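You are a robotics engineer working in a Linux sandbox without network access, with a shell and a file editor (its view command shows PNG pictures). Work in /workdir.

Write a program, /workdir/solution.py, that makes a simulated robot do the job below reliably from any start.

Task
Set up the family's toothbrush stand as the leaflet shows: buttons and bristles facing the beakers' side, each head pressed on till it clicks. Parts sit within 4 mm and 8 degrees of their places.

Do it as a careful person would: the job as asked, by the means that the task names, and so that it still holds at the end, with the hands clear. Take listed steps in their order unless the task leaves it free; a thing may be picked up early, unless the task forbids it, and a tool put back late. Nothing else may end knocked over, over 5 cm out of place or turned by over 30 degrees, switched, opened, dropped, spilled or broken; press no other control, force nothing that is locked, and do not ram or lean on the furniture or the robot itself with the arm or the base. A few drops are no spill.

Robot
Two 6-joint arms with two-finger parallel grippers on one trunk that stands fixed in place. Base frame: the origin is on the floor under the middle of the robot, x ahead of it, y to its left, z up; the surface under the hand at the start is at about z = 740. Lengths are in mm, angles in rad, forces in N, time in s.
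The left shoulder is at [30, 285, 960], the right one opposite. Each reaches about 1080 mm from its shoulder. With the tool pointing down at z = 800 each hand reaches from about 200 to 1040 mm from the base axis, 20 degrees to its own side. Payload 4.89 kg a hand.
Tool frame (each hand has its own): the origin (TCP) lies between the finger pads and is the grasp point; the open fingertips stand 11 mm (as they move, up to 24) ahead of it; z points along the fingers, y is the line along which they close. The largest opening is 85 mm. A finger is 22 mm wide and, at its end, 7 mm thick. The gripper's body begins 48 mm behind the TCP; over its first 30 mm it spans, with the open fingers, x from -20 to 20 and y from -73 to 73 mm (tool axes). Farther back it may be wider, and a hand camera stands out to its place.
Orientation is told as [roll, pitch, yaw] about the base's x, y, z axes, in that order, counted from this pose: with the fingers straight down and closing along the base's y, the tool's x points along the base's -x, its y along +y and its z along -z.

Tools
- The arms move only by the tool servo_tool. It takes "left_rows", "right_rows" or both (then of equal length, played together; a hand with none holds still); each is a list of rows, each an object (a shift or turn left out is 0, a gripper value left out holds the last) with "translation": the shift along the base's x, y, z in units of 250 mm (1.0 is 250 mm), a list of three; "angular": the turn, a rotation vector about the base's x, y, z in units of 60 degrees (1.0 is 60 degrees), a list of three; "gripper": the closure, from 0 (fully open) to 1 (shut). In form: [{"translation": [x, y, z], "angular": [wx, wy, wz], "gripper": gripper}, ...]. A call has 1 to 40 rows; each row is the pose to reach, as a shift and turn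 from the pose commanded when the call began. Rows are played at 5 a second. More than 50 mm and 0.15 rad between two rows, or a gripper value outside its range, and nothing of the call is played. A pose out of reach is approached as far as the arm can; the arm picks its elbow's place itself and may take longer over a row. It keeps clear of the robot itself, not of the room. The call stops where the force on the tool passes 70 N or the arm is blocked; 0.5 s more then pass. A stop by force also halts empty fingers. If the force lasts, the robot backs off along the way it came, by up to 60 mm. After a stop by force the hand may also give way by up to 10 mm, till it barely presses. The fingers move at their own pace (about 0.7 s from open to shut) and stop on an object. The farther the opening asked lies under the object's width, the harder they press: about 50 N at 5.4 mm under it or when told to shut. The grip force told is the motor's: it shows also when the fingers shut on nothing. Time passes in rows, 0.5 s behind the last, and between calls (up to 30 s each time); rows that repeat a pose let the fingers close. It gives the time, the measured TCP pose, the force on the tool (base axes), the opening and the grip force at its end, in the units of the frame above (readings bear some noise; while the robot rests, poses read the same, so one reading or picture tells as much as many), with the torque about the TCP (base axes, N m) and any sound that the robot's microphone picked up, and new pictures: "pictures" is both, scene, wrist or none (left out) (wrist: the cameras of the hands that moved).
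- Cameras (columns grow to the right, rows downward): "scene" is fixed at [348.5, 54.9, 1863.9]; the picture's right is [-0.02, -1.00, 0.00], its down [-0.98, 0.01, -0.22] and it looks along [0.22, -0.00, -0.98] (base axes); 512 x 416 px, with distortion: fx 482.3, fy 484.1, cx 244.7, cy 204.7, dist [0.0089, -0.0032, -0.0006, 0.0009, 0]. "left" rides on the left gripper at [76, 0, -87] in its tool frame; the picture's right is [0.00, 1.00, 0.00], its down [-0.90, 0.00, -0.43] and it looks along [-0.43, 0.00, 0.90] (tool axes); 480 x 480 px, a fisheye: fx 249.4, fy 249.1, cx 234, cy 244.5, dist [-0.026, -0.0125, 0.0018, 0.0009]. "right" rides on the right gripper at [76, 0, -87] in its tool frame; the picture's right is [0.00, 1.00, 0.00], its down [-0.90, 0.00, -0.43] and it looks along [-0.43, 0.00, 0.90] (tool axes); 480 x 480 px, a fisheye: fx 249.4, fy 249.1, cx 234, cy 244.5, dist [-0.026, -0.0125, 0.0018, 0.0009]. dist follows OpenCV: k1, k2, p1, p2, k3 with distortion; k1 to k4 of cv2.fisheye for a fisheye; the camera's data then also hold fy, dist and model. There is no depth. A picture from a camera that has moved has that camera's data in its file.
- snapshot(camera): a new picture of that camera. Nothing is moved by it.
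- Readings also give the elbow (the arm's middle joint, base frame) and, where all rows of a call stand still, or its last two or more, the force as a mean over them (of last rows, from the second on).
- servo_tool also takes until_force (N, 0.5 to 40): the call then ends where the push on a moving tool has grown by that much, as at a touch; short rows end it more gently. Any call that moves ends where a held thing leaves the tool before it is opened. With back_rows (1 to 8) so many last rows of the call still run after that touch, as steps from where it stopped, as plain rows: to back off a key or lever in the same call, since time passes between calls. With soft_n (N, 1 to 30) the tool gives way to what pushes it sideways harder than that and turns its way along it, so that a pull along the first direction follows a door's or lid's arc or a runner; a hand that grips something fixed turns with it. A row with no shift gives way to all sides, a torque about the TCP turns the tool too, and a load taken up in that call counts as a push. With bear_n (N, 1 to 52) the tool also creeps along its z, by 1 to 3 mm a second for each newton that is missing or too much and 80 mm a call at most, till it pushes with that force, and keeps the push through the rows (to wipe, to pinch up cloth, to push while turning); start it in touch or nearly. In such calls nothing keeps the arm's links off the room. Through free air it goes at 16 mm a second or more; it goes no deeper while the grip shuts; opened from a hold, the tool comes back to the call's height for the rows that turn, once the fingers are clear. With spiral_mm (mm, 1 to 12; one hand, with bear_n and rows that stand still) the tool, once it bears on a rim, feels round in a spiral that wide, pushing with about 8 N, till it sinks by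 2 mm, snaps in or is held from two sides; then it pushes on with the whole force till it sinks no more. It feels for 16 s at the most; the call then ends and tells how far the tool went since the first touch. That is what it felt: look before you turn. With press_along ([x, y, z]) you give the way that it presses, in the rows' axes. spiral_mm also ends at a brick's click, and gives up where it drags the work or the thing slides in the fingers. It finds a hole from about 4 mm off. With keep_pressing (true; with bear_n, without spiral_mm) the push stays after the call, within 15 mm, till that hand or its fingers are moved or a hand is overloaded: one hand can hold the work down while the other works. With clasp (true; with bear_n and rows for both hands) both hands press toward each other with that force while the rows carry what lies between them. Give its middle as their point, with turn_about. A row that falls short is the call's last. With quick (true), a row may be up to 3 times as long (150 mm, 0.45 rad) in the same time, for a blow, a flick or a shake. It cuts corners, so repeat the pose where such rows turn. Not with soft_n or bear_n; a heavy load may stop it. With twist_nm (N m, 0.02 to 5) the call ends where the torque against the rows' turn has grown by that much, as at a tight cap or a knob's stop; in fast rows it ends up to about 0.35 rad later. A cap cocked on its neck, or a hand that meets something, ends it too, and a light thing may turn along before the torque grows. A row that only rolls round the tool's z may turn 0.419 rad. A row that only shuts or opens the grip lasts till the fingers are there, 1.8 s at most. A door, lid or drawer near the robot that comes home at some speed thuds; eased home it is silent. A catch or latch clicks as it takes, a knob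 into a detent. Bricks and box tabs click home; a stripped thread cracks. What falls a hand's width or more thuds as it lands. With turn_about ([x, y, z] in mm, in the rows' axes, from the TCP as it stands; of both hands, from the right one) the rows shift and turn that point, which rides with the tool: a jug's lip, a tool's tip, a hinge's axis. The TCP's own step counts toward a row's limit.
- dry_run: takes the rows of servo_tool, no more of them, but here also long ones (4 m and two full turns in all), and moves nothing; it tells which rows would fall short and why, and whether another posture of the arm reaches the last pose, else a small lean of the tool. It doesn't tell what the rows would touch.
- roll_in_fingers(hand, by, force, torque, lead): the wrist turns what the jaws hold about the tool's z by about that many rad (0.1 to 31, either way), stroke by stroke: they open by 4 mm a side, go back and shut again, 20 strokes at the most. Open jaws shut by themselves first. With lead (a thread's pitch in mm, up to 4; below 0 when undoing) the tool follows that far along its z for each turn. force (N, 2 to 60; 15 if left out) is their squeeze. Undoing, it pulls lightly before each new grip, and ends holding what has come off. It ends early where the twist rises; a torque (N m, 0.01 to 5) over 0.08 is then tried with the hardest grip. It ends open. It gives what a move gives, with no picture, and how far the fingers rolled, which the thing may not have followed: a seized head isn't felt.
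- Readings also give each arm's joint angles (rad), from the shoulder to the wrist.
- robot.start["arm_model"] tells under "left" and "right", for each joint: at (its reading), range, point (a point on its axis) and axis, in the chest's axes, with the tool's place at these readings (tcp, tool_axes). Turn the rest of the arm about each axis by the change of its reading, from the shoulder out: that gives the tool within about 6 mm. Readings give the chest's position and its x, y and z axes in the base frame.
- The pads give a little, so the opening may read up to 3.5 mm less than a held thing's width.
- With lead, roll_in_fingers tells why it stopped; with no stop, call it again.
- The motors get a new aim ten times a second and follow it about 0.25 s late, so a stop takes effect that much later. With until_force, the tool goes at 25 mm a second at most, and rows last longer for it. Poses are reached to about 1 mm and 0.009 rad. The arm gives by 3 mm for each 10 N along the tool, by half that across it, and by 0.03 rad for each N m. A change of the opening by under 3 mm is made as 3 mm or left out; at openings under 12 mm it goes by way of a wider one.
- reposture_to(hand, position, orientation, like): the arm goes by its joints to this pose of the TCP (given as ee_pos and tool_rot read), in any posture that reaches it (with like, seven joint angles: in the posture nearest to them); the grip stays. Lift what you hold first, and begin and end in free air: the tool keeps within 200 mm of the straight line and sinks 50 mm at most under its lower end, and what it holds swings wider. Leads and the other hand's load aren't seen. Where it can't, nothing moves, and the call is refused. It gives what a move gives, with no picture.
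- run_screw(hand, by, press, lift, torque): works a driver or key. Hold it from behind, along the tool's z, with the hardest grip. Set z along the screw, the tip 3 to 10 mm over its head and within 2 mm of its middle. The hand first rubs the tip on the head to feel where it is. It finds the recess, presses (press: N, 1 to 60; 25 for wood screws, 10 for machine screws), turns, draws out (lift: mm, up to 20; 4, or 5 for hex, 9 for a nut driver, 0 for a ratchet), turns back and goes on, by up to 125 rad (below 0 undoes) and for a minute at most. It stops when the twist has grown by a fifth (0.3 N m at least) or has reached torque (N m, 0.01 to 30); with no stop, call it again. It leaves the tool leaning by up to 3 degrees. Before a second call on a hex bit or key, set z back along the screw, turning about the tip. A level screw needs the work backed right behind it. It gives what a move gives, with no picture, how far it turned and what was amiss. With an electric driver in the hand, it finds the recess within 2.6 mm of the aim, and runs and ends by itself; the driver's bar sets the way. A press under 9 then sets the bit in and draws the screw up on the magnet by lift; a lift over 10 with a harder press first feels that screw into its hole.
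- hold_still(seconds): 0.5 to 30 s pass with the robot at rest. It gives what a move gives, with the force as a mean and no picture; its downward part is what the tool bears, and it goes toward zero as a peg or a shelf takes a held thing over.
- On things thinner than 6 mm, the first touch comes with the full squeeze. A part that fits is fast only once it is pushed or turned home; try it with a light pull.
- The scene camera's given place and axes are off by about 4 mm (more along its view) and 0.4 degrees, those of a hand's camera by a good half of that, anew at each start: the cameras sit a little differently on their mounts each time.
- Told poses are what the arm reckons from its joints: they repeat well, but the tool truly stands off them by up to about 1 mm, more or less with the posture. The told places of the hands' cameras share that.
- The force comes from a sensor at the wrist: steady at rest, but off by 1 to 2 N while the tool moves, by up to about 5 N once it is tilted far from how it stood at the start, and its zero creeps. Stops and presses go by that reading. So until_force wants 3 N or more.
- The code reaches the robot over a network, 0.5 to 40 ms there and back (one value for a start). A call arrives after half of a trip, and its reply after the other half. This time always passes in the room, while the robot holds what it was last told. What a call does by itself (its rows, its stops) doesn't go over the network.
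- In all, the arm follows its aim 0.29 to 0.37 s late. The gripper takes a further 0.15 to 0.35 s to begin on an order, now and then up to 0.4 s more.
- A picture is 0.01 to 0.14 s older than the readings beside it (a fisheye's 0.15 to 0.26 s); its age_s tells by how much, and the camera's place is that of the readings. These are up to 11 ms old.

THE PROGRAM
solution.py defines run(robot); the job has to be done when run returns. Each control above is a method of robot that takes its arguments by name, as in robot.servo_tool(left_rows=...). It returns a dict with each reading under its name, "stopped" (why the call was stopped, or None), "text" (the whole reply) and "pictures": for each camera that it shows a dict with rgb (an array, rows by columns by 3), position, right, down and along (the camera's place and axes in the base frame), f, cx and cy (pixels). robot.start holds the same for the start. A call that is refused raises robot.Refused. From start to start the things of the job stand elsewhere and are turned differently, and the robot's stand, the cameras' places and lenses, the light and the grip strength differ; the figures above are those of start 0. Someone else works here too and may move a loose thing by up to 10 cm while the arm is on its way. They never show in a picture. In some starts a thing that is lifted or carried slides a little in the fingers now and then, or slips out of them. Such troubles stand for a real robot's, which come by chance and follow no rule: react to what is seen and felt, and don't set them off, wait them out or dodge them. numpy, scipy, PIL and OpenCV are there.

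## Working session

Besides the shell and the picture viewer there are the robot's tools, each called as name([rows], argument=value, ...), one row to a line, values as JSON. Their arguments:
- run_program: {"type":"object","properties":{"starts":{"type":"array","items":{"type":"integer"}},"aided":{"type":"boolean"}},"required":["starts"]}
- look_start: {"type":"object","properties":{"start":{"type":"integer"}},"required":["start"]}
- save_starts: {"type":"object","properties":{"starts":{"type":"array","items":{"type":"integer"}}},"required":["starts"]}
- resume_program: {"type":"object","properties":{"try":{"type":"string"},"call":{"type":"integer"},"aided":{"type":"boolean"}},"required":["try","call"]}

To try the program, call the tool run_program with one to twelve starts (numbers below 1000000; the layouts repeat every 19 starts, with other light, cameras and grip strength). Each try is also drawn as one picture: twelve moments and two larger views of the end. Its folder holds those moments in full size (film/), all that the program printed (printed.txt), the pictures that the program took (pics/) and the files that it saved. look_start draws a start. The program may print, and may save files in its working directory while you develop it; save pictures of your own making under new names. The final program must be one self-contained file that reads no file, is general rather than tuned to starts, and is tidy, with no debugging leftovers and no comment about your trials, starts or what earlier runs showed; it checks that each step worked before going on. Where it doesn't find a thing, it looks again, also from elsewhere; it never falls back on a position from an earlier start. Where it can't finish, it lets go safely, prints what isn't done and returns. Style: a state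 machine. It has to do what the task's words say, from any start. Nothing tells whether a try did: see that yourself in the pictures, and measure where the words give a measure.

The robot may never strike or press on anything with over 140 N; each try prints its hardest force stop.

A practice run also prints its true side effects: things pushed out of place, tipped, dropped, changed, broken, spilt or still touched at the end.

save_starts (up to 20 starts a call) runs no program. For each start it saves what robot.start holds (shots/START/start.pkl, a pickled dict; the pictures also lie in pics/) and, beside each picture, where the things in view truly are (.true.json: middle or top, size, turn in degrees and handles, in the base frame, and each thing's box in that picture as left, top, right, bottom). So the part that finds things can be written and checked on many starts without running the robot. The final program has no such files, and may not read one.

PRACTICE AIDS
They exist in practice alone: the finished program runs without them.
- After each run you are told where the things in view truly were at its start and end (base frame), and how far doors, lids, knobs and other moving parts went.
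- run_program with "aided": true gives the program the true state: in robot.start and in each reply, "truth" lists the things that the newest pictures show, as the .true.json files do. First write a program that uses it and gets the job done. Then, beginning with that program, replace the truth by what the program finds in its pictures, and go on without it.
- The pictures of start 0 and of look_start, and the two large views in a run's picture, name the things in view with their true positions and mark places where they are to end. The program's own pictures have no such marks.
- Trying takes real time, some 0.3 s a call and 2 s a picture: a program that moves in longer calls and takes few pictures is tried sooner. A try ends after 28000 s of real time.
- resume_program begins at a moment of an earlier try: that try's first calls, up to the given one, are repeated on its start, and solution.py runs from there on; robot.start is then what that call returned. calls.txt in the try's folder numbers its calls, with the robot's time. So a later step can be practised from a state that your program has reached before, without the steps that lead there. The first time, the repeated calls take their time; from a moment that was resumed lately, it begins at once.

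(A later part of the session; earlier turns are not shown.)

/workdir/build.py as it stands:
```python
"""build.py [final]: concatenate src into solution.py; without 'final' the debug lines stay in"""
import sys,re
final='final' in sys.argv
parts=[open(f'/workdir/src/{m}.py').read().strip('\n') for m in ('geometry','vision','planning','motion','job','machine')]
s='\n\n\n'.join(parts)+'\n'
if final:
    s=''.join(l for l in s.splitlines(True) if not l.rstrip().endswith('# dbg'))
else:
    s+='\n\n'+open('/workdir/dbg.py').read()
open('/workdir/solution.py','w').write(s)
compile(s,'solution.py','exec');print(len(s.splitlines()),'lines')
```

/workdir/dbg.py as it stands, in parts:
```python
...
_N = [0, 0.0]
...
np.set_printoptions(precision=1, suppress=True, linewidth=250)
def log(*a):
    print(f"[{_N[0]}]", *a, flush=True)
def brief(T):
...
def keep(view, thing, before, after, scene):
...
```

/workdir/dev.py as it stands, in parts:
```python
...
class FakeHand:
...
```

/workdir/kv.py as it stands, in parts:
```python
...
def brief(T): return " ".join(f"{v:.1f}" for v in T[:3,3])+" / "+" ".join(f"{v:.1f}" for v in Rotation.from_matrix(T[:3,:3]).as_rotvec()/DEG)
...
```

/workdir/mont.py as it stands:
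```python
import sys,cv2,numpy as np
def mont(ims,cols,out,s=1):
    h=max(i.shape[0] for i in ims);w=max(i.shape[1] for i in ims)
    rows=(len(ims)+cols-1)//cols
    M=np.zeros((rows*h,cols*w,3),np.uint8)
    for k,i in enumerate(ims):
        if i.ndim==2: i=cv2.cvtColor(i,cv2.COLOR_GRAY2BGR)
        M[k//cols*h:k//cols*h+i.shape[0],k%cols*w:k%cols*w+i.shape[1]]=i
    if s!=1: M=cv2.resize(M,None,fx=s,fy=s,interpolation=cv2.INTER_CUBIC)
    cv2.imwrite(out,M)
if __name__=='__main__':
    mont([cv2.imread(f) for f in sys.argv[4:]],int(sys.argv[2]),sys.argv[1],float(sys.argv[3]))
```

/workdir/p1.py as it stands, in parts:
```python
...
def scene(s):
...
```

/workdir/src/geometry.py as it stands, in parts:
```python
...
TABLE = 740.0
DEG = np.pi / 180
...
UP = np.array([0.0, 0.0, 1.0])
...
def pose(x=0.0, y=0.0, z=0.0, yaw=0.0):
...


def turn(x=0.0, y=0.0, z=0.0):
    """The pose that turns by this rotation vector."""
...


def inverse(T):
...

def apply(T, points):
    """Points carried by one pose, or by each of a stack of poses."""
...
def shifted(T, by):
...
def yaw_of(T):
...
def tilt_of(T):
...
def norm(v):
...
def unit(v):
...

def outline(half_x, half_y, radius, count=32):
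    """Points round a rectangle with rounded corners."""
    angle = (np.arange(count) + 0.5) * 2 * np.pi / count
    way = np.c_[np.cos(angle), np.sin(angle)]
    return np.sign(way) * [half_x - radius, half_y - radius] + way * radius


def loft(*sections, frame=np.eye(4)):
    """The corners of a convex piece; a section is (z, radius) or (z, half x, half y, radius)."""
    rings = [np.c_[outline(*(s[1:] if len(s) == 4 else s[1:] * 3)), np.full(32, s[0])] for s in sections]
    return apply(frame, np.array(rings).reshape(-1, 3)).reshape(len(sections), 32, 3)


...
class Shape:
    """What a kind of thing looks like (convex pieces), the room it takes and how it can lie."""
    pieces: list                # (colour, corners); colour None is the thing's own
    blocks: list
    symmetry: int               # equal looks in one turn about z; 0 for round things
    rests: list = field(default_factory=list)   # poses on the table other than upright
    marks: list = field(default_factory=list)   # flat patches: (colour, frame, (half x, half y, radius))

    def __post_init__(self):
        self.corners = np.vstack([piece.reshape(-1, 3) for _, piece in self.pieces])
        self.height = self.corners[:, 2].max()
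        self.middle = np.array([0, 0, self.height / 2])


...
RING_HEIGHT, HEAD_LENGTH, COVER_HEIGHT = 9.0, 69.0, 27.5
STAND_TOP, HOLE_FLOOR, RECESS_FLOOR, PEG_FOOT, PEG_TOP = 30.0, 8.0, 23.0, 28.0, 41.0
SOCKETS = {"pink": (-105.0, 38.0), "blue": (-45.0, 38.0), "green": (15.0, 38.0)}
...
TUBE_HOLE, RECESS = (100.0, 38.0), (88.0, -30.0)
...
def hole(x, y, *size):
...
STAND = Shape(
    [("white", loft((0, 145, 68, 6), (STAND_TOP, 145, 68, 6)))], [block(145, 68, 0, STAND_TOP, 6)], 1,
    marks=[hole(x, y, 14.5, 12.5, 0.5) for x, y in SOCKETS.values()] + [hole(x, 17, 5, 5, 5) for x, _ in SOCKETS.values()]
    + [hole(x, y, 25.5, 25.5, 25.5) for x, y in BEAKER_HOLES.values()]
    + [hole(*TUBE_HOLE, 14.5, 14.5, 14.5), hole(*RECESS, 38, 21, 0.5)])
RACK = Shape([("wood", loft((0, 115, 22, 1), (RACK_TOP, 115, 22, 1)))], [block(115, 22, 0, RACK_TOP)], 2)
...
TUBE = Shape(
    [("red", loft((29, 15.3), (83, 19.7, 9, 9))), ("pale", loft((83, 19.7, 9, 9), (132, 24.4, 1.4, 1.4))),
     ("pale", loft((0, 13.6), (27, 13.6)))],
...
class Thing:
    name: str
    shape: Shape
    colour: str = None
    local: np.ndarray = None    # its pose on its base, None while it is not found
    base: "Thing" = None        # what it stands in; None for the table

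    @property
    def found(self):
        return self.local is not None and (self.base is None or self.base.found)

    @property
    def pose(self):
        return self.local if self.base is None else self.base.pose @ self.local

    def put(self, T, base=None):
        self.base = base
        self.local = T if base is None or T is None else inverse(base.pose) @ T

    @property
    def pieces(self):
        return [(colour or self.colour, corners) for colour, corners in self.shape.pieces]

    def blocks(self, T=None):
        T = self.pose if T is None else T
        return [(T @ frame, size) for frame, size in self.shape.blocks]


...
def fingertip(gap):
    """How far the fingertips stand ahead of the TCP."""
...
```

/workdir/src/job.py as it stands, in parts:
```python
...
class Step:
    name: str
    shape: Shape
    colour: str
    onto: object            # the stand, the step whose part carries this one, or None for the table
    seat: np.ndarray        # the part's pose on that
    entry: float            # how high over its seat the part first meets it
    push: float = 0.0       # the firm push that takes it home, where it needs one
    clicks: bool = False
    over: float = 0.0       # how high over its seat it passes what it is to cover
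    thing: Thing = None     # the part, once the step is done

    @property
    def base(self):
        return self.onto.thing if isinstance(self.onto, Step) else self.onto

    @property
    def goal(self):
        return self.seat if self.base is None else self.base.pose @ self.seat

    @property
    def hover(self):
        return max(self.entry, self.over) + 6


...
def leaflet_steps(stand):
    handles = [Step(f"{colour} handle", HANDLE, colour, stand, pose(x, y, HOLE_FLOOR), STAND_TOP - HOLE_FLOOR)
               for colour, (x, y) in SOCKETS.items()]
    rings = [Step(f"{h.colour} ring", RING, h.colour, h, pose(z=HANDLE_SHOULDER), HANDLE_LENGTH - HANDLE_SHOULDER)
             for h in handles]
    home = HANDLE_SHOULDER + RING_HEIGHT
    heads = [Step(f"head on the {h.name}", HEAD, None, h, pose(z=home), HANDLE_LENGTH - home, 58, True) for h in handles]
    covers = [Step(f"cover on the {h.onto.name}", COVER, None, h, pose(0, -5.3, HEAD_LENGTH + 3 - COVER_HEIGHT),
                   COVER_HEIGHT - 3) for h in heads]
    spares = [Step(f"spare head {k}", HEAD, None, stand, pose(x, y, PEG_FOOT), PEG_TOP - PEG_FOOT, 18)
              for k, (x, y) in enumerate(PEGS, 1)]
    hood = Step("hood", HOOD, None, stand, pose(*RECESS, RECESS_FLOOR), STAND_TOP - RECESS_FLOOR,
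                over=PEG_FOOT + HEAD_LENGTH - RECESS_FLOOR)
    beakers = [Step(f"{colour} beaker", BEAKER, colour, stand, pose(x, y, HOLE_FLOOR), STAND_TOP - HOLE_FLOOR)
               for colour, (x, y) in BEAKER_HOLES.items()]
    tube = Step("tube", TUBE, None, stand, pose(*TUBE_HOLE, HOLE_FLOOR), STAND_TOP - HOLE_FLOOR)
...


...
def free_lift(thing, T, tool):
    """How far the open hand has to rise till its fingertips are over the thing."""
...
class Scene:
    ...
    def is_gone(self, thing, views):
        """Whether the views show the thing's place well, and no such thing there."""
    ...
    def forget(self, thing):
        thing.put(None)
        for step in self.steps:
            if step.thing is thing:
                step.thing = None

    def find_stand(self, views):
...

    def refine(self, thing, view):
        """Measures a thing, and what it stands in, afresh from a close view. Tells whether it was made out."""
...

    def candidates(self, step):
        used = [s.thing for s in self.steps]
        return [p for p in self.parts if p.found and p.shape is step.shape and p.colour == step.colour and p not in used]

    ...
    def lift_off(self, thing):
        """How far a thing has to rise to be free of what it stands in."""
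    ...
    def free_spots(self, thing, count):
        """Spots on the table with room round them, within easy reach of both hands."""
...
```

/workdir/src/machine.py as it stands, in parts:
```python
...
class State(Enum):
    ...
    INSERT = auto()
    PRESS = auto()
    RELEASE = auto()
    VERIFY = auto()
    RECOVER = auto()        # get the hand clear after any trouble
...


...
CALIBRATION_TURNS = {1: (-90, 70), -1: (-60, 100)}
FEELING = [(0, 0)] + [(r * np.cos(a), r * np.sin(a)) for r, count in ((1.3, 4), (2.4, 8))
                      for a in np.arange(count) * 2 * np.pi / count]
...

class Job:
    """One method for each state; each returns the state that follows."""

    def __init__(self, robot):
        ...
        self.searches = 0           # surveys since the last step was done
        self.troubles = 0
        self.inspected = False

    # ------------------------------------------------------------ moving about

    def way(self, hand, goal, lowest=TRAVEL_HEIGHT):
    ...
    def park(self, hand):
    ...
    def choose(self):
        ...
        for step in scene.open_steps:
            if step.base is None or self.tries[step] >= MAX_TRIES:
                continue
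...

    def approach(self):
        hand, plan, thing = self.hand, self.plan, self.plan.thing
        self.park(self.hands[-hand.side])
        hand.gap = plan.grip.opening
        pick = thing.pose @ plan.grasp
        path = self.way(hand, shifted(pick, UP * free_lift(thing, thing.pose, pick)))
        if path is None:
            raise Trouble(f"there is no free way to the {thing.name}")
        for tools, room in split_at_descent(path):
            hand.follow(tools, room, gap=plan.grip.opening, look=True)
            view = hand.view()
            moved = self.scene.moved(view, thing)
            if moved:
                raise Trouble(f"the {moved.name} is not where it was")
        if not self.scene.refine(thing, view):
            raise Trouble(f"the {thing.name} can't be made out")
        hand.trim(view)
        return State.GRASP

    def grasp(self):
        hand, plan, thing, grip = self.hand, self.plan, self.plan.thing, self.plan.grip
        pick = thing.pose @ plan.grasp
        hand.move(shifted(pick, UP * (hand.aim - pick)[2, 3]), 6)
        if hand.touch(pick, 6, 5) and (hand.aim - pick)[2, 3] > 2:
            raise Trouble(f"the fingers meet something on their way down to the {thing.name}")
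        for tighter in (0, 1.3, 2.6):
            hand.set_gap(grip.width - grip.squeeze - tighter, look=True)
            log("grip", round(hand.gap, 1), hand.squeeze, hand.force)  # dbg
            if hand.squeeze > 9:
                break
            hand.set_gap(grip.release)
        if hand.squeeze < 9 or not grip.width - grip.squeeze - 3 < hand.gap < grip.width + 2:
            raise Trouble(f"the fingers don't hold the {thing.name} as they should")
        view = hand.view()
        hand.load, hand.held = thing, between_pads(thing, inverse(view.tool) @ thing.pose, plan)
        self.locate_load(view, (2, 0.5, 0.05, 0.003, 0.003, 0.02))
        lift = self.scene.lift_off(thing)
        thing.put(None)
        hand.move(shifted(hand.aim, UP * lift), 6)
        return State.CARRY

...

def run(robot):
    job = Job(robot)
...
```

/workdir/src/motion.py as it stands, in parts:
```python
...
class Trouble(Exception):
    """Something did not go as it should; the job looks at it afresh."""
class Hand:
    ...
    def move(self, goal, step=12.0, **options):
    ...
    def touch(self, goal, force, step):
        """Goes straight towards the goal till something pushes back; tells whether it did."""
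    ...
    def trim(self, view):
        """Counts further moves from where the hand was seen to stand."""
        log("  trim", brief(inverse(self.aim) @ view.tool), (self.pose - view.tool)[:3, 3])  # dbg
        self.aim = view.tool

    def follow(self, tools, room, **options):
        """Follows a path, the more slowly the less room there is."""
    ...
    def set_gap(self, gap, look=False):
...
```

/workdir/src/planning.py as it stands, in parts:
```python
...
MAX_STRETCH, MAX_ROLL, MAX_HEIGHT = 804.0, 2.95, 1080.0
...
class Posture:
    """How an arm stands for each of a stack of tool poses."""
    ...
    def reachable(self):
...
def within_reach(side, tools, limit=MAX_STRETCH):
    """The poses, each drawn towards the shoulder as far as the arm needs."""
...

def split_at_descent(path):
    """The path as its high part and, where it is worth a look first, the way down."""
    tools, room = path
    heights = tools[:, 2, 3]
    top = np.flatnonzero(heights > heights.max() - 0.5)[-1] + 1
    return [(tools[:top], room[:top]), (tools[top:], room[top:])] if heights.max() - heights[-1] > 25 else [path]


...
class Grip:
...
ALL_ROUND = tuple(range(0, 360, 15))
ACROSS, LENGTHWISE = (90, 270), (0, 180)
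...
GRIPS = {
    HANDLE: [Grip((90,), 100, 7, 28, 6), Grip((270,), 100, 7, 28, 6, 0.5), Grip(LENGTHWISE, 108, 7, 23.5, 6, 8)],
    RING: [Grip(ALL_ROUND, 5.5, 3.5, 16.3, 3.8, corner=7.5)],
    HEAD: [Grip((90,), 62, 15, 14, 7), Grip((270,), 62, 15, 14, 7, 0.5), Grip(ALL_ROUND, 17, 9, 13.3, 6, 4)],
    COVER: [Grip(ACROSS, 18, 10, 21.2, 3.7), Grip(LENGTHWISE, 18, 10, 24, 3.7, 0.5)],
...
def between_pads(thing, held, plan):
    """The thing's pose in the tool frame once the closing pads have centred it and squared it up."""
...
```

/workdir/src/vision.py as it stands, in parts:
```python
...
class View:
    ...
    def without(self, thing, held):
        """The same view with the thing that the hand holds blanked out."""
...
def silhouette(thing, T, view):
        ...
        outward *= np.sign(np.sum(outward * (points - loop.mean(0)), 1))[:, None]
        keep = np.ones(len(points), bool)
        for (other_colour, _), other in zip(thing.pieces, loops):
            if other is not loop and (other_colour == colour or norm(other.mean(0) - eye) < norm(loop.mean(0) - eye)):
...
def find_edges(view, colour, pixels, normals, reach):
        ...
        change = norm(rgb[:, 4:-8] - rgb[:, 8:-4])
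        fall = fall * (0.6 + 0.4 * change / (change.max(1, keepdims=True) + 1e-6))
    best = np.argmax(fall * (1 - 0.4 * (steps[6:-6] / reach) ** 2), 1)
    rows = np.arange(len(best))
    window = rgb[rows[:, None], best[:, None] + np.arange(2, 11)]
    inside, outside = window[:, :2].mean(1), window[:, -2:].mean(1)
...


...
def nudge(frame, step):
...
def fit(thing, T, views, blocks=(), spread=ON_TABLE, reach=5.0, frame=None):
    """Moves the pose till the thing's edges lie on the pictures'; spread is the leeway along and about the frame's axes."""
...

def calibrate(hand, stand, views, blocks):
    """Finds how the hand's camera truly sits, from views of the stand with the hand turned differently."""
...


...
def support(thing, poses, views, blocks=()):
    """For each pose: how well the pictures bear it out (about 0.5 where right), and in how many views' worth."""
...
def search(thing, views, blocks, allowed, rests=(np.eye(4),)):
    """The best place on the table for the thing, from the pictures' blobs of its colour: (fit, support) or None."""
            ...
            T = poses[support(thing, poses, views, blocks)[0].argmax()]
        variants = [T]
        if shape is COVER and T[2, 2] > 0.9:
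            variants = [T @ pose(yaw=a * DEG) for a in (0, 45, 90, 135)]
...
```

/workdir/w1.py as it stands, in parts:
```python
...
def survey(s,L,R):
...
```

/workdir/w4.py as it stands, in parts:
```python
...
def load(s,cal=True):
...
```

View /workdir/v/a.png

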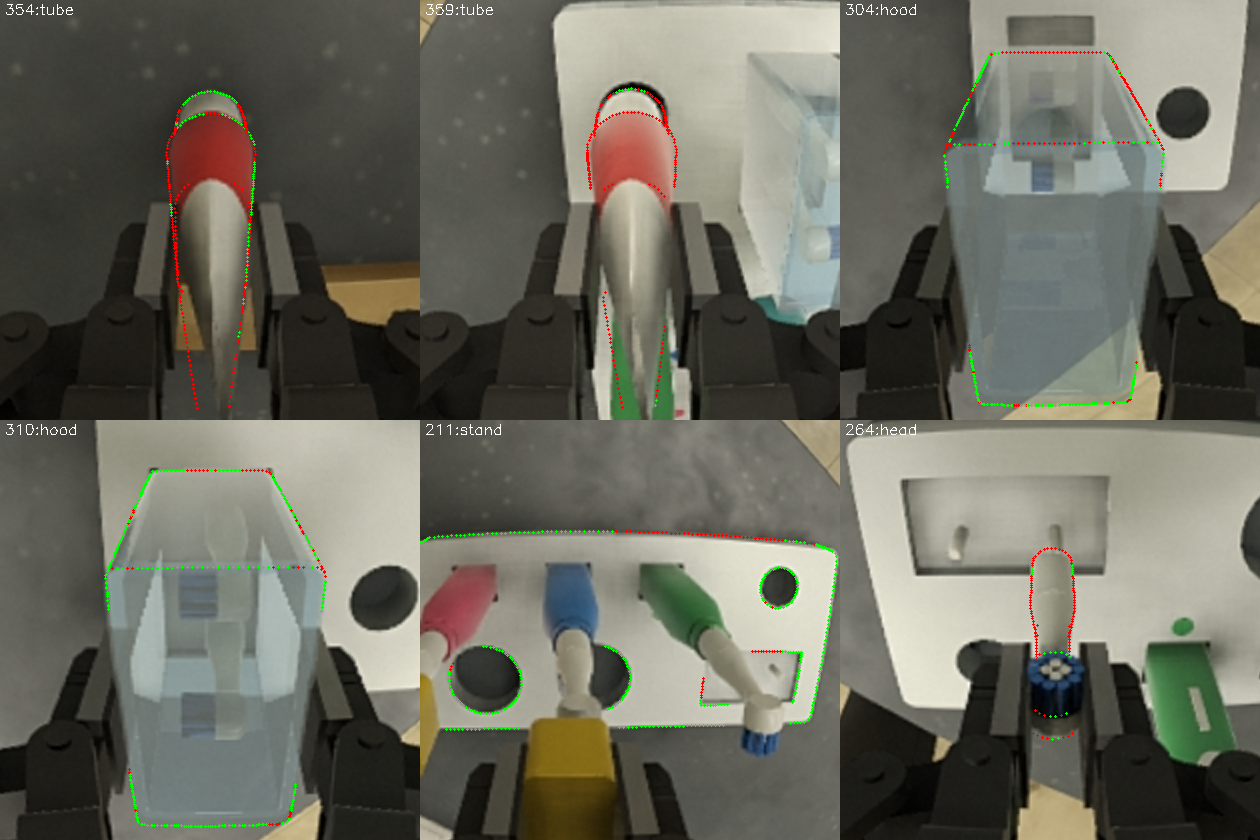

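```bash
cd /workdir && python - <<'E'
def sub(path,*pairs):
    p='/workdir/src/'+path;s=open(p).read()
    for a,b in pairs:
        assert s.count(a)==1,(path,s.count(a),a)
        s=s.replace(a,b)
    open(p,'w').write(s)
sub('geometry.py',
('''    """Points round a rectangle with rounded corners."""''','''    """Points round a rectangle with rounded corners; with no radius, round an ellipse."""'''),
('''def outline(half_x, half_y, radius, count=32):''','''def outline(half_x, half_y, radius=None, count=32):'''),
('''    return np.sign(way) * [half_x''','''    if radius is None:
        return way * [half_x, half_y]
    return np.sign(way) * [half_x'''),
('''a section is (z, radius) or (z, half x, half y, radius)."""''','''a section is its z with a radius or with the measures of an outline."""'''),
('''s[1:] if len(s) == 4 else s[1:] * 3''','''s[1:] if len(s) > 2 else s[1:] * 2'''),
('''(half x, half y, radius))

''','''(half x, half y, radius))
    shaded: float = -np.inf     # edges below this height lie in the thing's own shade and tell little

'''),
('''hole(*RECESS, 38, 21, 0.5)])''','''hole(*RECESS, 38, 21, 0.5)], shaded=STAND_TOP - 1)'''),
('''30.0, 8.0, 23.0, 28.0, 41.0''','''30.0, 8.0, 23.0, 24.0, 41.0'''),
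('''(83, 19.7, 9, 9))), ("pale", loft((83, 19.7, 9, 9), (132, 24.4, 1.4, 1.4)))''','''(83, 20, 9.3))), ("pale", loft((83, 20, 9.3), (132, 24.4, 1)))'''),
)
sub('vision.py',
('''        keep = np.ones(len(points), bool)
''','''        keep = points[:, 2] > thing.shape.shaded
'''),
('''        fall = fall * (0.6 + 0.4 * change / (change.max(1, keepdims=True) + 1e-6))
''','''        fall = fall * (0.6 + 0.4 * change / (change.max(1, keepdims=True) + 1e-6))
        contrast = change / (norm(rgb[:, 6:-6]) + 0.3)
        fall = np.maximum(fall, 0.55 * contrast / (contrast + 0.06))
'''),
('''def calibrate(hand, stand, views, blocks):''','''def refit(thing, T, view, blocks, spread, frame, gain, starts=()):
    """Like fit, also from the given start steps, but T stands unless another pose does better by the gain."""
    kept = fit(thing, T, [view], blocks, np.full(6, 1e-6), 1.5)
    best = fit(thing, T, [view], blocks, spread, 4, frame)
    if best.closeness < 0.6:
        others = [fit(thing, nudge(frame, np.array(step)) @ T, [view], blocks, spread, 4, frame) for step in starts]
        best = max([best] + others, key=lambda result: result.closeness - 0.05 * (result is not best))
    log("  refit", thing.name, brief(inverse(frame) @ best.pose @ inverse(T) @ frame), f"{kept.closeness:.2f} {best.closeness:.2f} {best.share:.2f}", best.count)  # dbg
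    return best if best.good and best.closeness > kept.closeness + gain else kept


def calibrate(hand, stand, views, blocks):'''),
)
sub('planning.py',
('''def split_at_descent(path):
    """The path as its high part and, where it is worth a look first, the way down."""
    tools, room = path
    heights = tools[:, 2, 3]
    top = np.flatnonzero(heights > heights.max() - 0.5)[-1] + 1
    return [(tools[:top], room[:top]), (tools[top:], room[top:])] if heights.max() - heights[-1] > 25 else [path]
''','''def split_at_descent(path):
    """The path as its way up and across, and its way down."""
    tools, room = path
    top = np.flatnonzero(tools[:, 2, 3] > tools[:, 2, 3].max() - 0.5)[-1]
    return (tools[:top + 1], room[:top + 1]), (tools[top:], room[top:])
'''),
('''Grip((90,), 100, 7, 28, 6), Grip((270,), 100, 7, 28, 6, 0.5), Grip(LENGTHWISE, 108, 7, 23.5, 6, 8)''','''Grip((90,), 100, 7, 28, 8), Grip((270,), 100, 7, 28, 8, 0.5), Grip(LENGTHWISE, 108, 7, 23.5, 8, 8)'''),
('''Grip((90,), 62, 15, 14, 7), Grip((270,), 62, 15, 14, 7, 0.5), Grip(ALL_ROUND, 17, 9, 13.3, 6, 4)''','''Grip((90,), 62, 15, 14, 9), Grip((270,), 62, 15, 14, 9, 0.5), Grip(ALL_ROUND, 17, 9, 13.3, 9, 4)'''),
)
sub('motion.py',
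('''        """Counts further moves from where the hand was seen to stand."""
        log("  trim", brief(inverse(self.aim) @ view.tool), (self.pose - view.tool)[:3, 3])  # dbg
        self.aim = view.tool
''','''        """Makes up for half of what the hand falls short of its commanded pose; the rest comes and goes by itself."""
        log("  trim", brief(inverse(self.aim) @ view.tool))  # dbg
        short = inverse(self.aim) @ view.tool
        self.aim = self.aim @ pose(*short[:3, 3] / 2) @ turn(*Rotation.from_matrix(short[:3, :3]).as_rotvec() / 2)

    def rise(self, height, **options):
        goal = shifted(self.aim, UP * np.clip(MAX_HEIGHT - self.aim[2, 3], 0, height))
        self.move(within_reach(self.side, goal[None], MAX_STRETCH + 4)[0], 8, **options)
'''),
('''    @property
    def balls(self):''','''    @property
    def is_holding(self):
        return self.squeeze > 4 and self.gap > 6

    @property
    def balls(self):'''),
)
sub('job.py',
('''    push: float = 0.0       # the firm push that takes it home, where it needs one
''',''),
('''    thing: Thing = None     # the part, once the step is done
''','''    thing: Thing = None     # the part, once the step is done
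    stray: Thing = None     # a part that was brought here and doesn't sit right
'''),
('''HANDLE_LENGTH - home, 58, True)''','''HANDLE_LENGTH - home, True)'''),
('''PEG_TOP - PEG_FOOT, 18)''','''PEG_TOP - PEG_FOOT, True)'''),
('''            if step.thing is thing:
                step.thing = None
''','''            if thing in (step.thing, step.stray):
                step.thing = step.stray = None
        for part in self.parts:
            if part.base is thing:
                self.forget(part)
'''),
('''        used = [s.thing for s in self.steps]
''','''        if step.stray:
            return [step.stray]
        used = [s.thing or s.stray for s in self.steps]
'''),
)
s=open('/workdir/src/job.py').read()
a=s.index('    def refine(self');b=s.index('    def candidates(self')
s=s[:a]+'''    def refine(self, thing, view, gain=0.0):
        """Measures a thing, and what it stands in, afresh from a close view. Tells whether it was made out."""
        based = thing.base is not None and self.refine(thing.base, view, gain)
        start = frame = thing.pose
        if thing is self.stand:
            start = frame = pose(*start[:2, 3], TABLE, yaw_of(start))
            spread, gain = (3, 3, 1, 1e-4, 1e-4, 0.02), -1
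        elif thing.base is None:
            spread, frame = (3, 3, 1e-3, 1e-5, 1e-5, 0.15), pose(*apply(start, thing.shape.middle))
        elif thing.base is self.rack:
            spread = (0.7, 0.7, 1e-3, 1e-5, 1e-5, 0.15)
        elif thing.base is self.stand:
            spread = (0.3, 0.3, 0.02, 0.008, 0.008, 0.01)
        else:
            spread = (0.8, 0.8, 0.02, 0.003, 0.003, 0.04)
        result = refit(thing, start, view, self.blocks(thing), spread, frame, gain)
        keep(view, thing, start, result.pose, self)  # dbg
        if result.good:
            thing.put(result.pose, thing.base)
        return based or result.share > 0.35 and result.count >= 12

'''+s[b:]
open('/workdir/src/job.py','w').write(s)

s=open('/workdir/src/machine.py').read()
a=s.index('    def approach(self');b=s.index('def run(robot)')
s=s[:a]+'''    def approach(self):
        hand, plan, thing = self.hand, self.plan, self.plan.thing
        self.park(self.hands[-hand.side])
        pick = thing.pose @ plan.grasp
        path = self.way(hand, shifted(pick, UP * free_lift(thing, thing.pose, pick)))
        if path is None:
            raise Trouble(f"there is no free way to the {thing.name}")
        across, down = split_at_descent(path)
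        hand.follow(*across)
        hand.set_gap(plan.grip.release if thing.base is self.scene.stand else plan.grip.opening, look=True)
        self.check_round(thing, hand.view())
        hand.follow(*down, look=True)
        view = hand.view()
        self.check_round(thing, view)
        if not self.scene.refine(thing, view):
            raise Trouble(f"the {thing.name} can't be made out")
        hand.trim(view)
        return State.GRASP

    def check_round(self, target, view):
        moved = self.scene.moved(view, target)
        if moved:
            raise Trouble(f"the {moved.name} is not where it was")

    def grasp(self):
        hand, plan, thing, grip = self.hand, self.plan, self.plan.thing, self.plan.grip
        pick = thing.pose @ plan.grasp
        hand.move(shifted(pick, UP * (hand.aim - pick)[2, 3]), 6)
        if hand.touch(pick, 6, 5) and (hand.aim - pick)[2, 3] > 2:
            raise Trouble(f"the fingers meet something on their way down to the {thing.name}")
        for tighter in (0, 1.3, 2.6):
            hand.set_gap(grip.width - grip.squeeze - tighter, look=True)
            log("grip", round(hand.gap, 1), hand.squeeze, hand.force)  # dbg
            if hand.squeeze > 9:
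                break
            hand.set_gap(grip.release)
        if not hand.is_holding or hand.gap > grip.width + 2:
            raise Trouble(f"the fingers don't hold the {thing.name} as they should")
        view = hand.view()
        hand.load, hand.held = thing, between_pads(thing, inverse(view.tool) @ thing.pose, plan)
        self.locate_load(view, (2, 0.5, 0.02, 0.002, 0.002, 0.02), -1)
        lift = self.scene.lift_off(thing)
        self.scene.forget(thing)
        self.misses = self.mishaps = 0
        self.aside = np.zeros(3)
        hand.heard = ""
        hand.move(shifted(hand.aim, UP * lift), 6)
        return State.CARRY

    def locate_load(self, view, spread=(0.7, 0.1, 2.5, 0.002, 0.03, 0.005), gain=0.08):
        """Measures how the thing sits in the fingers; spread is its leeway along the pads, across them and upward."""
        hand = self.hand
        self.check_load()
        T = view.tool @ hand.held
        across = hand.held[1, :3]
        frame = T @ pose(z=self.plan.grip.height, yaw=np.arctan2(-across[0], across[1]))
        result = refit(hand.load, T, view, self.scene.blocks(hand.load), spread, frame, gain, SLIDES if gain > 0 else ())
        keep(view, hand.load, T, result.pose, self.scene)  # dbg
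        hand.held = inverse(view.tool) @ result.pose

    def check_load(self):
        if not self.hand.is_holding:
            raise Trouble(f"the {self.hand.load.name} has slipped out of the fingers")

    @property
    def seated(self):
        """Where the part is to end."""
        return self.step.goal @ pose(yaw=self.plan.spin)

    def over_seat(self, height, aside=0.0):
        """The tool's pose that has the part at this height over its seat."""
        return shifted(self.seated @ pose(z=height) @ inverse(self.hand.held), self.aside + aside)

    @property
    def height(self):
        return (self.hand.pose - self.over_seat(0))[2, 3]

    def carry(self):
        hand, step = self.hand, self.step
        self.park(self.hands[-hand.side])
        self.check_load()
        goal = within_reach(hand.side, self.over_seat(max(step.hover + 4, step.entry + SIGHT))[None])[0]
        path = self.way(hand, goal, 0)
        if path is None:
            raise Trouble(f"there is no free way for the {hand.load.name}")
        hand.follow(*path, look=True)
        return State.ALIGN

    def align(self):
        hand, step = self.hand, self.step
        for look in range(4):
            view = hand.view()
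            self.locate_load(view)
            if step.base and not self.scene.refine(step.base, view.without(hand.load, hand.held), 0.12 if look else 0):
                raise Trouble(f"the {step.base.name} is not where it was")
            hand.trim(view)
            miss = inverse(shifted(self.seated, self.aside)) @ view.tool @ hand.held
            log("  miss", brief(miss))  # dbg
            if look and norm(miss[:2, 3]) < 1 and tilt_of(miss) < 1.2 * DEG and miss[2, 3] > step.entry + 2:
                break
            hand.move(self.over_seat(max(step.entry + 5, miss[2, 3] - 12)), 5)
            hand.move(self.over_seat(step.entry + 5), 8, look=True)
        return State.INSERT

    def insert(self):
        hand, step = self.hand, self.step
        for offset in FEELING[self.misses]:
            aside = self.seated[:3, :2] @ offset
            hand.move(self.over_seat(step.entry + 3, aside), 4)
            hand.touch(self.over_seat(-3, aside), 4, 2.5)
            self.check_load()
            log("  insert", np.round(offset, 1), round(self.height, 1), "of", step.entry, hand.force)  # dbg
            if self.height < step.entry - 3.5:
                return State.SETTLE
            hand.move(self.over_seat(step.entry + 3, aside), 4)
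        return self.after_miss()

    def after_miss(self):
        self.misses += 1
        if self.misses == len(FEELING):
            self.misses = 0
            raise Trouble(f"the {self.hand.load.name} doesn't go into its place")
        self.hand.rise(self.step.entry + SIGHT - self.height, look=True)
        return State.ALIGN

    def push(self, limit, is_home):
        """Pushes down in small steps, giving way to the side, till the part is home or the force is reached."""
        hand = self.hand
        for _ in range(25):
            if is_home() or hand.force[2] > limit:
                break
            down = np.clip(0.4 * (limit - hand.force[2]) + 1, 2, 4)
            hand.move(shifted(hand.aim, [*np.clip(0.1 * hand.force[:2], -0.6, 0.6), -down]), 2.5)
            log("  push", hand.pose[:3, 3], hand.force, hand.heard)  # dbg
        for _ in range(4):
            if hand.force[2] > 4:
                hand.move(shifted(hand.aim, UP * 0.5 * hand.force[2]), 5)

    def settle(self):
        """Sees the part all the way down; a head goes as far as its catch."""
        hand, step = self.hand, self.step
        if step.clicks:
            self.push(15, lambda: self.height < 9)
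            return State.RELEASE
        self.push(7, lambda: self.height < 3.5)
        hand.move(hand.aim, look=True)
        view = hand.view()
        self.locate_load(view, (0.7, 0.1, 1, 0.002, 0.06, 0.005), 0.15)
        lean = (view.tool @ hand.held - self.seated)[:3, 2] * [1, 1, 0]
        log("  settle", round(self.height, 1), lean / DEG)  # dbg
        if norm(lean) * hand.load.shape.corners[:, 0].max() > 1.5:
            self.aside += 1.2 * unit(lean)
            return self.after_miss()
        return self.after_miss() if self.height > 5 else State.RELEASE

    def release(self):
        hand, thing = self.hand, self.hand.load
        thing.put(hand.pose @ hand.held, self.step.base)
        self.step.stray, hand.load = thing, None
        hand.set_gap(self.plan.grip.release)
        hand.rise(free_lift(thing, thing.pose, hand.aim), look=True)
        return State.CLICK if self.step.clicks else State.VERIFY

    def click(self):
        """Presses the head home with the shut fingertips."""
        hand, head = self.hand, self.plan.thing
        for _ in range(3):
            if "snap" in hand.heard:
                return State.VERIFY
            self.scene.refine(head, hand.view(), 0.1)
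            lean = hand.aim[2, 0]
            tip = [-10.5 * np.sign(lean) * (abs(lean) > 0.07), 0, fingertip(0)]
            onto = shifted(hand.aim, apply(head.pose, UP * HEAD_LENGTH) - apply(hand.aim, tip))
            hand.move(shifted(onto, UP * 8), 6, gap=0)
            hand.set_gap(0)
            if hand.touch(shifted(onto, -UP * 12), 4, 2.5):
                log("  click from", (hand.pose - onto)[:3, 3])  # dbg
                self.push(CLICK_FORCE, lambda: "snap" in hand.heard or (hand.pose - onto)[2, 3] < -self.step.entry)
            hand.move(shifted(onto, UP * 12), 6)
            hand.set_gap(self.plan.grip.release, look=True)
        if "snap" not in hand.heard:
            self.tries[self.step] = MAX_TRIES
            raise Trouble(f"the {self.step.name} doesn't click")
        return State.VERIFY

    def verify(self):
        step, thing = self.step, self.plan.thing
        view, blocks = self.hand.view(), self.scene.blocks(thing)
        frame = self.seated @ pose(*thing.shape.middle)
        result = refit(thing, self.seated, view, blocks, (1, 1, 1, 0.03, 0.03, 0.1), frame, 0.25, ASKEW)
        keep(view, thing, self.seated, result.pose, self.scene)  # dbg
        off = inverse(self.seated) @ result.pose
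        log("  verify", brief(off), support(thing, [result.pose], [view], blocks), self.hand.heard)  # dbg
        thing.put(result.pose, step.base)
        if result.share < 0.3 and self.scene.is_gone(thing, [view]):
            self.scene.forget(thing)
            raise Trouble(f"the {thing.name} has not stayed in its place")
        if not step.clicks and result.share > 0.7 and is_astray(thing, off):
            print(f"The {thing.name} doesn't sit right.")
            return State.CHOOSE
        thing.put(self.seated, step.base)
        step.thing, step.stray = thing, None
        self.searches = 0
        return State.CHOOSE

    def recover(self):
        self.troubles += 1
        if self.troubles > MAX_TROUBLES:
            return State.FINISH
        hand = self.hand
        if hand:
            self.scene.failed[self.plan.key] += 1
            if not hand.is_holding:
                hand.load = None
            elif hand.load is None:
                hand.set_gap(hand.gap + 8)
            hand.rise(60)
            if hand.load:
                self.mishaps += 1
                if self.mishaps > 2:
                    self.put_down(hand)
        return State.SURVEY

    def put_down(self, hand):
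        """Sets what the hand holds on a free spot of the table, or else where the hand is, and lets go."""
        corners = apply(hand.aim @ hand.held, hand.load.shape.corners)
        foot = np.r_[corners[:, :2].mean(0), corners[:, 2].min()]
        for spot in self.scene.free_spots(hand.load, 6):
            goal = shifted(hand.aim, spot + UP * 20 - foot)
            path = Posture(hand.side, goal[None]).reachable[0] and self.way(hand, goal)
            if path:
                hand.follow(*path)
                foot = spot + UP * 20
                break
        hand.touch(shifted(hand.aim, UP * (TABLE - 15 - foot[2])), 4, 5)
        hand.load = None
        hand.set_gap(hand.gap + 10)
        hand.rise(100)

    def finish(self):
        undone = [step.name for step in self.scene.open_steps]
        print("Not done: " + ", ".join(undone) if undone else "The toothbrush stand is set up.")
        for hand in sorted(self.hands.values(), key=lambda hand: hand is not self.hand):
            if hand.load and hand.is_holding:
                self.put_down(hand)
            self.park(hand)
        return State.DONE


'''+s[b:]
s=s.replace('''    PRESS = auto()
    RELEASE = auto()
''','''    SETTLE = auto()
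    RELEASE = auto()
    CLICK = auto()
''')
a=s.index('FEELING = ');b=s.index('class Job')
s=s[:a]+'''SIGHT = 42.0                # from this high over its place a held part doesn't hide it
CLICK_FORCE = 58.0
MAX_TRIES, MAX_TROUBLES = 6, 8
# the sideways offsets at which a part is offered to its place, with a fresh look before each list
FEELING = [[(0, 0)]] * 2 + [[(0, 0), *outline(1.3, 1.3, count=6)], [(0, 0)], [(0, 0), *outline(2.5, 2.5, count=10)]]
# ways in which a part may have slid in the fingers, or may sit askew: shifts and turns
SLIDES = [(0, 0, z, 0, 0, 0) for z in (-12, -6, 6)] + [(0, 0, 0, 0, a, 0) for a in (-0.2, -0.1, 0.1, 0.2)]
ASKEW = [(0, 0, 4, a, b, 0) for a, b in outline(0.1, 0.1, count=4)]


def is_astray(thing, off):
    """Whether a part that is this far off its seat has to be set again."""
    turned = abs(yaw_of(off)) if thing.shape.symmetry else 0
    rise = tilt_of(off) * thing.shape.corners[:, 0].max()
    return norm(apply(off, thing.shape.middle) - thing.shape.middle) > 5 or turned > 7 * DEG or rise > 1.8


'''+s[b:]
s=s.replace('''        self.troubles = 0
''','''        self.troubles = 0
        self.misses = 0             # times that the held part missed its place
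        self.mishaps = 0            # troubles with the held part
        self.aside = np.zeros(3)    # what those misses taught about where its place is
''')
s=s.replace("            if step.base is None or self.tries","            if step.base is None or self.tries")
open('/workdir/src/machine.py','w').write(s)
E
python build.py && timeout 500 python w2.py | head -24
```

```text
1873 linesTraceback (most recent call last):
  File "/workdir/w2.py", line 20, in <module>
    t0=time.time();setup(s,True)
                   ~~~~~^^^^^^^^
  File "/workdir/w2.py", line 7, in setup
    st.put(search(st,V,[],allowed)[0].pose)
           ~~~~~~~~~~~~~~~~~~~~~~~^^^
TypeError: 'NoneType' object is not subscriptable
```

```bash
cd /workdir && ls runs | tr '\n' ' '; ls runs/010_start0/pics | head -5; python - <<'E'
from w1 import *
L,R=FakeHand(),FakeHand();V=survey(0,L,R);print(len(V))
st=Thing('stand',STAND);T=pose(612,58,740,129.4*DEG)
print(fit(st,T,V),support(st,[T],V))
E
```

```text
002_start3 003_start0 004_start0 005_start0 006_start0 007_start0 008_start0 009_start0 010_start0 010_start1 010_start10 010_start11 010_start2 010_start3 010_start4 010_start5 010_start6 010_start7 010_start8 010_start9 011_start12 011_start13 011_start14 011_start15 011_start16 011_start17 011_start18 012_start0 012_start1 013_start0 000_left.json
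000_left.png
000_right.json
000_right.png
000_scene.json
10
Fit(pose=array([[ -0.63,  -0.77,  -0.  , 609.83],
       [  0.77,  -0.63,   0.  ,  56.91],
       [ -0.  ,   0.  ,   1.  , 740.  ],
       [  0.  ,   0.  ,   0.  ,   1.  ]]), share=0.5693681318681318, count=2487, closeness=np.float64(0.44038932622417154)) (array([0.82]), array([9.45]))
```

```bash
cd /workdir && python - <<'E'
from w2 import *
import dev
L,R=FakeHand(),FakeHand();V=survey(0,L,R)
st=Thing('stand',STAND)
of=dev.fit
def f(*a,**k):
    r=of(*a,**k);print(r.pose[:2,3],yaw_of(r.pose)/DEG,r.share,support(st,[r.pose],V));return r
dev.fit=f
print(search(st,V,[],allowed))
E
```

```text
[609.44  57.75] -50.67830690224765 0.2784693407100046 (array([0.48]), array([9.46]))
[639.7  -12.27] -145.54753470390406 0.12266411116435075 (array([0.23]), array([9.53]))
[ 998.83 -153.18] -178.87168712819488 0.0922920892494929 (array([0.16]), array([6.07]))
[583.63  78.09] -173.86501113268864 0.08563340410474168 (array([0.13]), array([9.15]))
None
```

```bash
cd /workdir && cat > ed.py <<'E'
def sub(path,*pairs):
    p='/workdir/src/'+path;s=open(p).read()
    for a,b in pairs:
        assert s.count(a)==1,(path,s.count(a),a)
        s=s.replace(a,b)
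    open(p,'w').write(s)
def between(path,a,b,new):
    p='/workdir/src/'+path;s=open(p).read()
    i=s.index(a);j=s.index(b,i) if b else len(s)
    open(p,'w').write(s[:i]+new+s[j:])
E
python - <<'E'
from ed import *
sub('vision.py',('''        variants = [T]
''','''        variants = [T, T @ pose(yaw=np.pi)] if shape is STAND else [T]
'''))
E
timeout 550 python w2.py | awk '{printf "%s%s", $0, (NR%3?" | ":"\n")}' | sed 's/  */ /g; s/\[[^]]*\] \[[^]]*\] |/|/g' | cut -c1-200
```

```text
0 left [612.49 58.1 ] 129.33 0.94 3621 | 0 right [612.69 57.41] 129.23 0.92 3059 | truth [612.0, 58.0, 760.0] 129.0 3.3
1 left [590.22 50.21] 69.9 0.92 3424 | 1 right [590.48 50.31] 69.89 0.89 2984 | truth [590.0, 50.0, 760.0] 70.0 3.2
2 left [770.39 94.4 ] 176.95 0.92 3040 | 2 right [770.41 94.45] 176.88 0.92 2798 | truth [771.0, 94.0, 760.0] 177.0 3.1
3 left [745.48 -0.98] -90.1 0.88 2980 | 3 right [744.89 -0.71] -89.96 0.9 3183 | truth [746.0, -1.0, 760.0] -90.0 3.3
4 left [628.23 79.65] 106.24 0.92 3402 | 4 right [627.78 80.22] 106.18 0.8 2637 | truth [627.0, 80.0, 760.0] 106.0 3.3
5 left [767.08 66.24] 85.99 0.96 3384 | 5 right [766.91 66.3 ] 85.87 0.91 2927 | truth [767.0, 66.0, 760.0] 86.0 3.4
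6 left [717.47 19.18] -59.48 0.92 3213 | 6 right [718.32 18.59] -59.64 0.94 3276 | truth [718.0, 19.0, 760.0] -59.0 3.4
7 left [652.77 3.01] 101.64 0.93 3162 | 7 right [652.7 3.23] 101.71 0.88 3109 | truth [653.0, 2.0, 760.0] 102.0 3.2
8 left [736.82 109.76] 102.45 0.91 3344 | 8 right [736.24 109.92] 102.45 0.88 2793 | truth [737.0, 110.0, 760.0] 103.0 3.3
9 left [591.72 22.1 ] -113.28 0.89 3098 | 9 right [591.79 22.41] -113.34 0.9 3052 | truth [592.0, 22.0, 760.0] -113.0 3.4
10 left [717.02 87.22] -108.43 0.94 3501 | 10 right [717.39 87.52] -108.44 0.89 2935 | truth [717.0, 89.0, 760.0] -108.0 3.4
11 left [767.36 219.5 ] 11.12 0.95 3301 | 11 right [768.36 218.9 ] 11.08 0.92 2610 | truth [768.0, 219.0, 760.0] 11.0 3.2
12 left [584.8 9.93] -98.45 0.93 3306 | 12 right [585.06 10.01] -98.52 0.92 3290 | truth [585.0, 10.0, 760.0] -98.0 3.4
13 left [893.49 103.91] -27.12 0.91 2519 | 13 right [893.14 103.55] -27.29 0.91 2117 | truth [893.0, 104.0, 760.0] -27.0 3.2
14 left [711.18 77.99] 52.71 0.93 3330 | 14 right [710.96 79.21] 52.73 0.94 3155 | truth [711.0, 79.0, 760.0] 53.0 3.5
15 left [737.3 62.85] -88.14 0.93 3058 | 15 right [737.71 63.02] -88.24 0.9 2939 | truth [737.0, 63.0, 760.0] -88.0 3.1
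16 left [650.4 35.82] 99.26 0.94 3424 | 16 right [650.21 35.37] 99.01 0.9 3265 | truth [650.0, 36.0, 760.0] 99.0 3.2
17 left [600.25 33.03] -178.92 0.92 3137 | 17 right [600.51 33.6 ] -178.89 0.93 3217 | truth [600.0, 33.0, 760.0] -179.0 3.3
18 left [662.66 133.28] -77.14 0.93 3501 | 18 right [664. 132.96] -77.25 0.91 2911 | truth [663.0, 134.0, 760.0] -77.0 3.0
```

```bash
cd /workdir && (timeout 550 python w7.py 0 1 2 3 4 5 6 7 8 9 > /tmp/a.txt 2>&1 & timeout 550 python w7.py 10 11 12 13 14 15 16 17 18 > /tmp/b.txt 2>&1; wait); cat /tmp/a.txt /tmp/b.txt | cut -c1-200; python build.py
```

```text
0  7.5 [(array([235., 557.]), array([149.,  59.]))]
1  7.2 [(array([ 249., -612.]), array([ 65., 103.])), (array([238., 558.]), array([140.,  59.]))]
2  6.4 [(array([238., 555.]), array([141.,  60.])), (array([ 289., -617.]), array([59., 63.]))]
3  6.8 [(array([257., 551.]), array([146.,  69.])), (array([ 278., -482.]), array([43., 73.])), (array([ 306., -111.]), array([ 45., 126.]))]
4  7.6 [(array([215., 527.]), array([97., 59.]))]
5  6.4 [(array([-310.,  629.]), array([47., 43.])), (array([241., 557.]), array([148.,  59.]))]
6  7.8 [(array([247., 555.]), array([148.,  61.])), (array([ 296., -629.]), array([44., 60.]))]
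7  7.7 [(array([255., 560.]), array([137.,  59.])), (array([ 268., -578.]), array([101.,  83.]))]
8  7.5 [(array([246., 558.]), array([146.,  64.]))]
9  7.4 [(array([257., 554.]), array([132.,  64.]))]
10  7.3 [(array([242., 554.]), array([150.,  64.]))]
11  7.6 [(array([239., 557.]), array([148.,  59.]))]
12  7.1 [(array([248., 554.]), array([144.,  61.]))]
13  8.0 [(array([250., 554.]), array([147.,  60.])), (array([ 303., -587.]), array([53., 49.]))]
14  8.0 [(array([247., 552.]), array([149.,  63.]))]
15  7.0 [(array([220., 495.]), array([125.,  59.])), (array([ 284., -580.]), array([63., 67.])), (array([300., 620.]), array([59., 51.]))]
16  7.6 [(array([251., 556.]), array([145.,  59.]))]
17  8.3 [(array([-296.,  635.]), array([57., 41.])), (array([238., 554.]), array([147.,  59.]))]
18  7.6 [(array([230., 541.]), array([169.,  64.]))]
1873 lines
```

```bash
cd /workdir && python - <<'E'
s=open('dbg.py').read()
s=s.replace('''def log(*a):
    print(f"[{_N[0]}]", *a, flush=True)''','''_LOG = open("log.txt", "w")
_print = print
def log(*a):
    _print(f"[{_N[0]}]", *a, file=_LOG, flush=True)
def print(*a):
    log("PRINT", *a)
    _print(f"[{_N[0]}]", *a)''')
open('dbg.py','w').write(s)
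E
python build.py
```

```text
1878 lines
```

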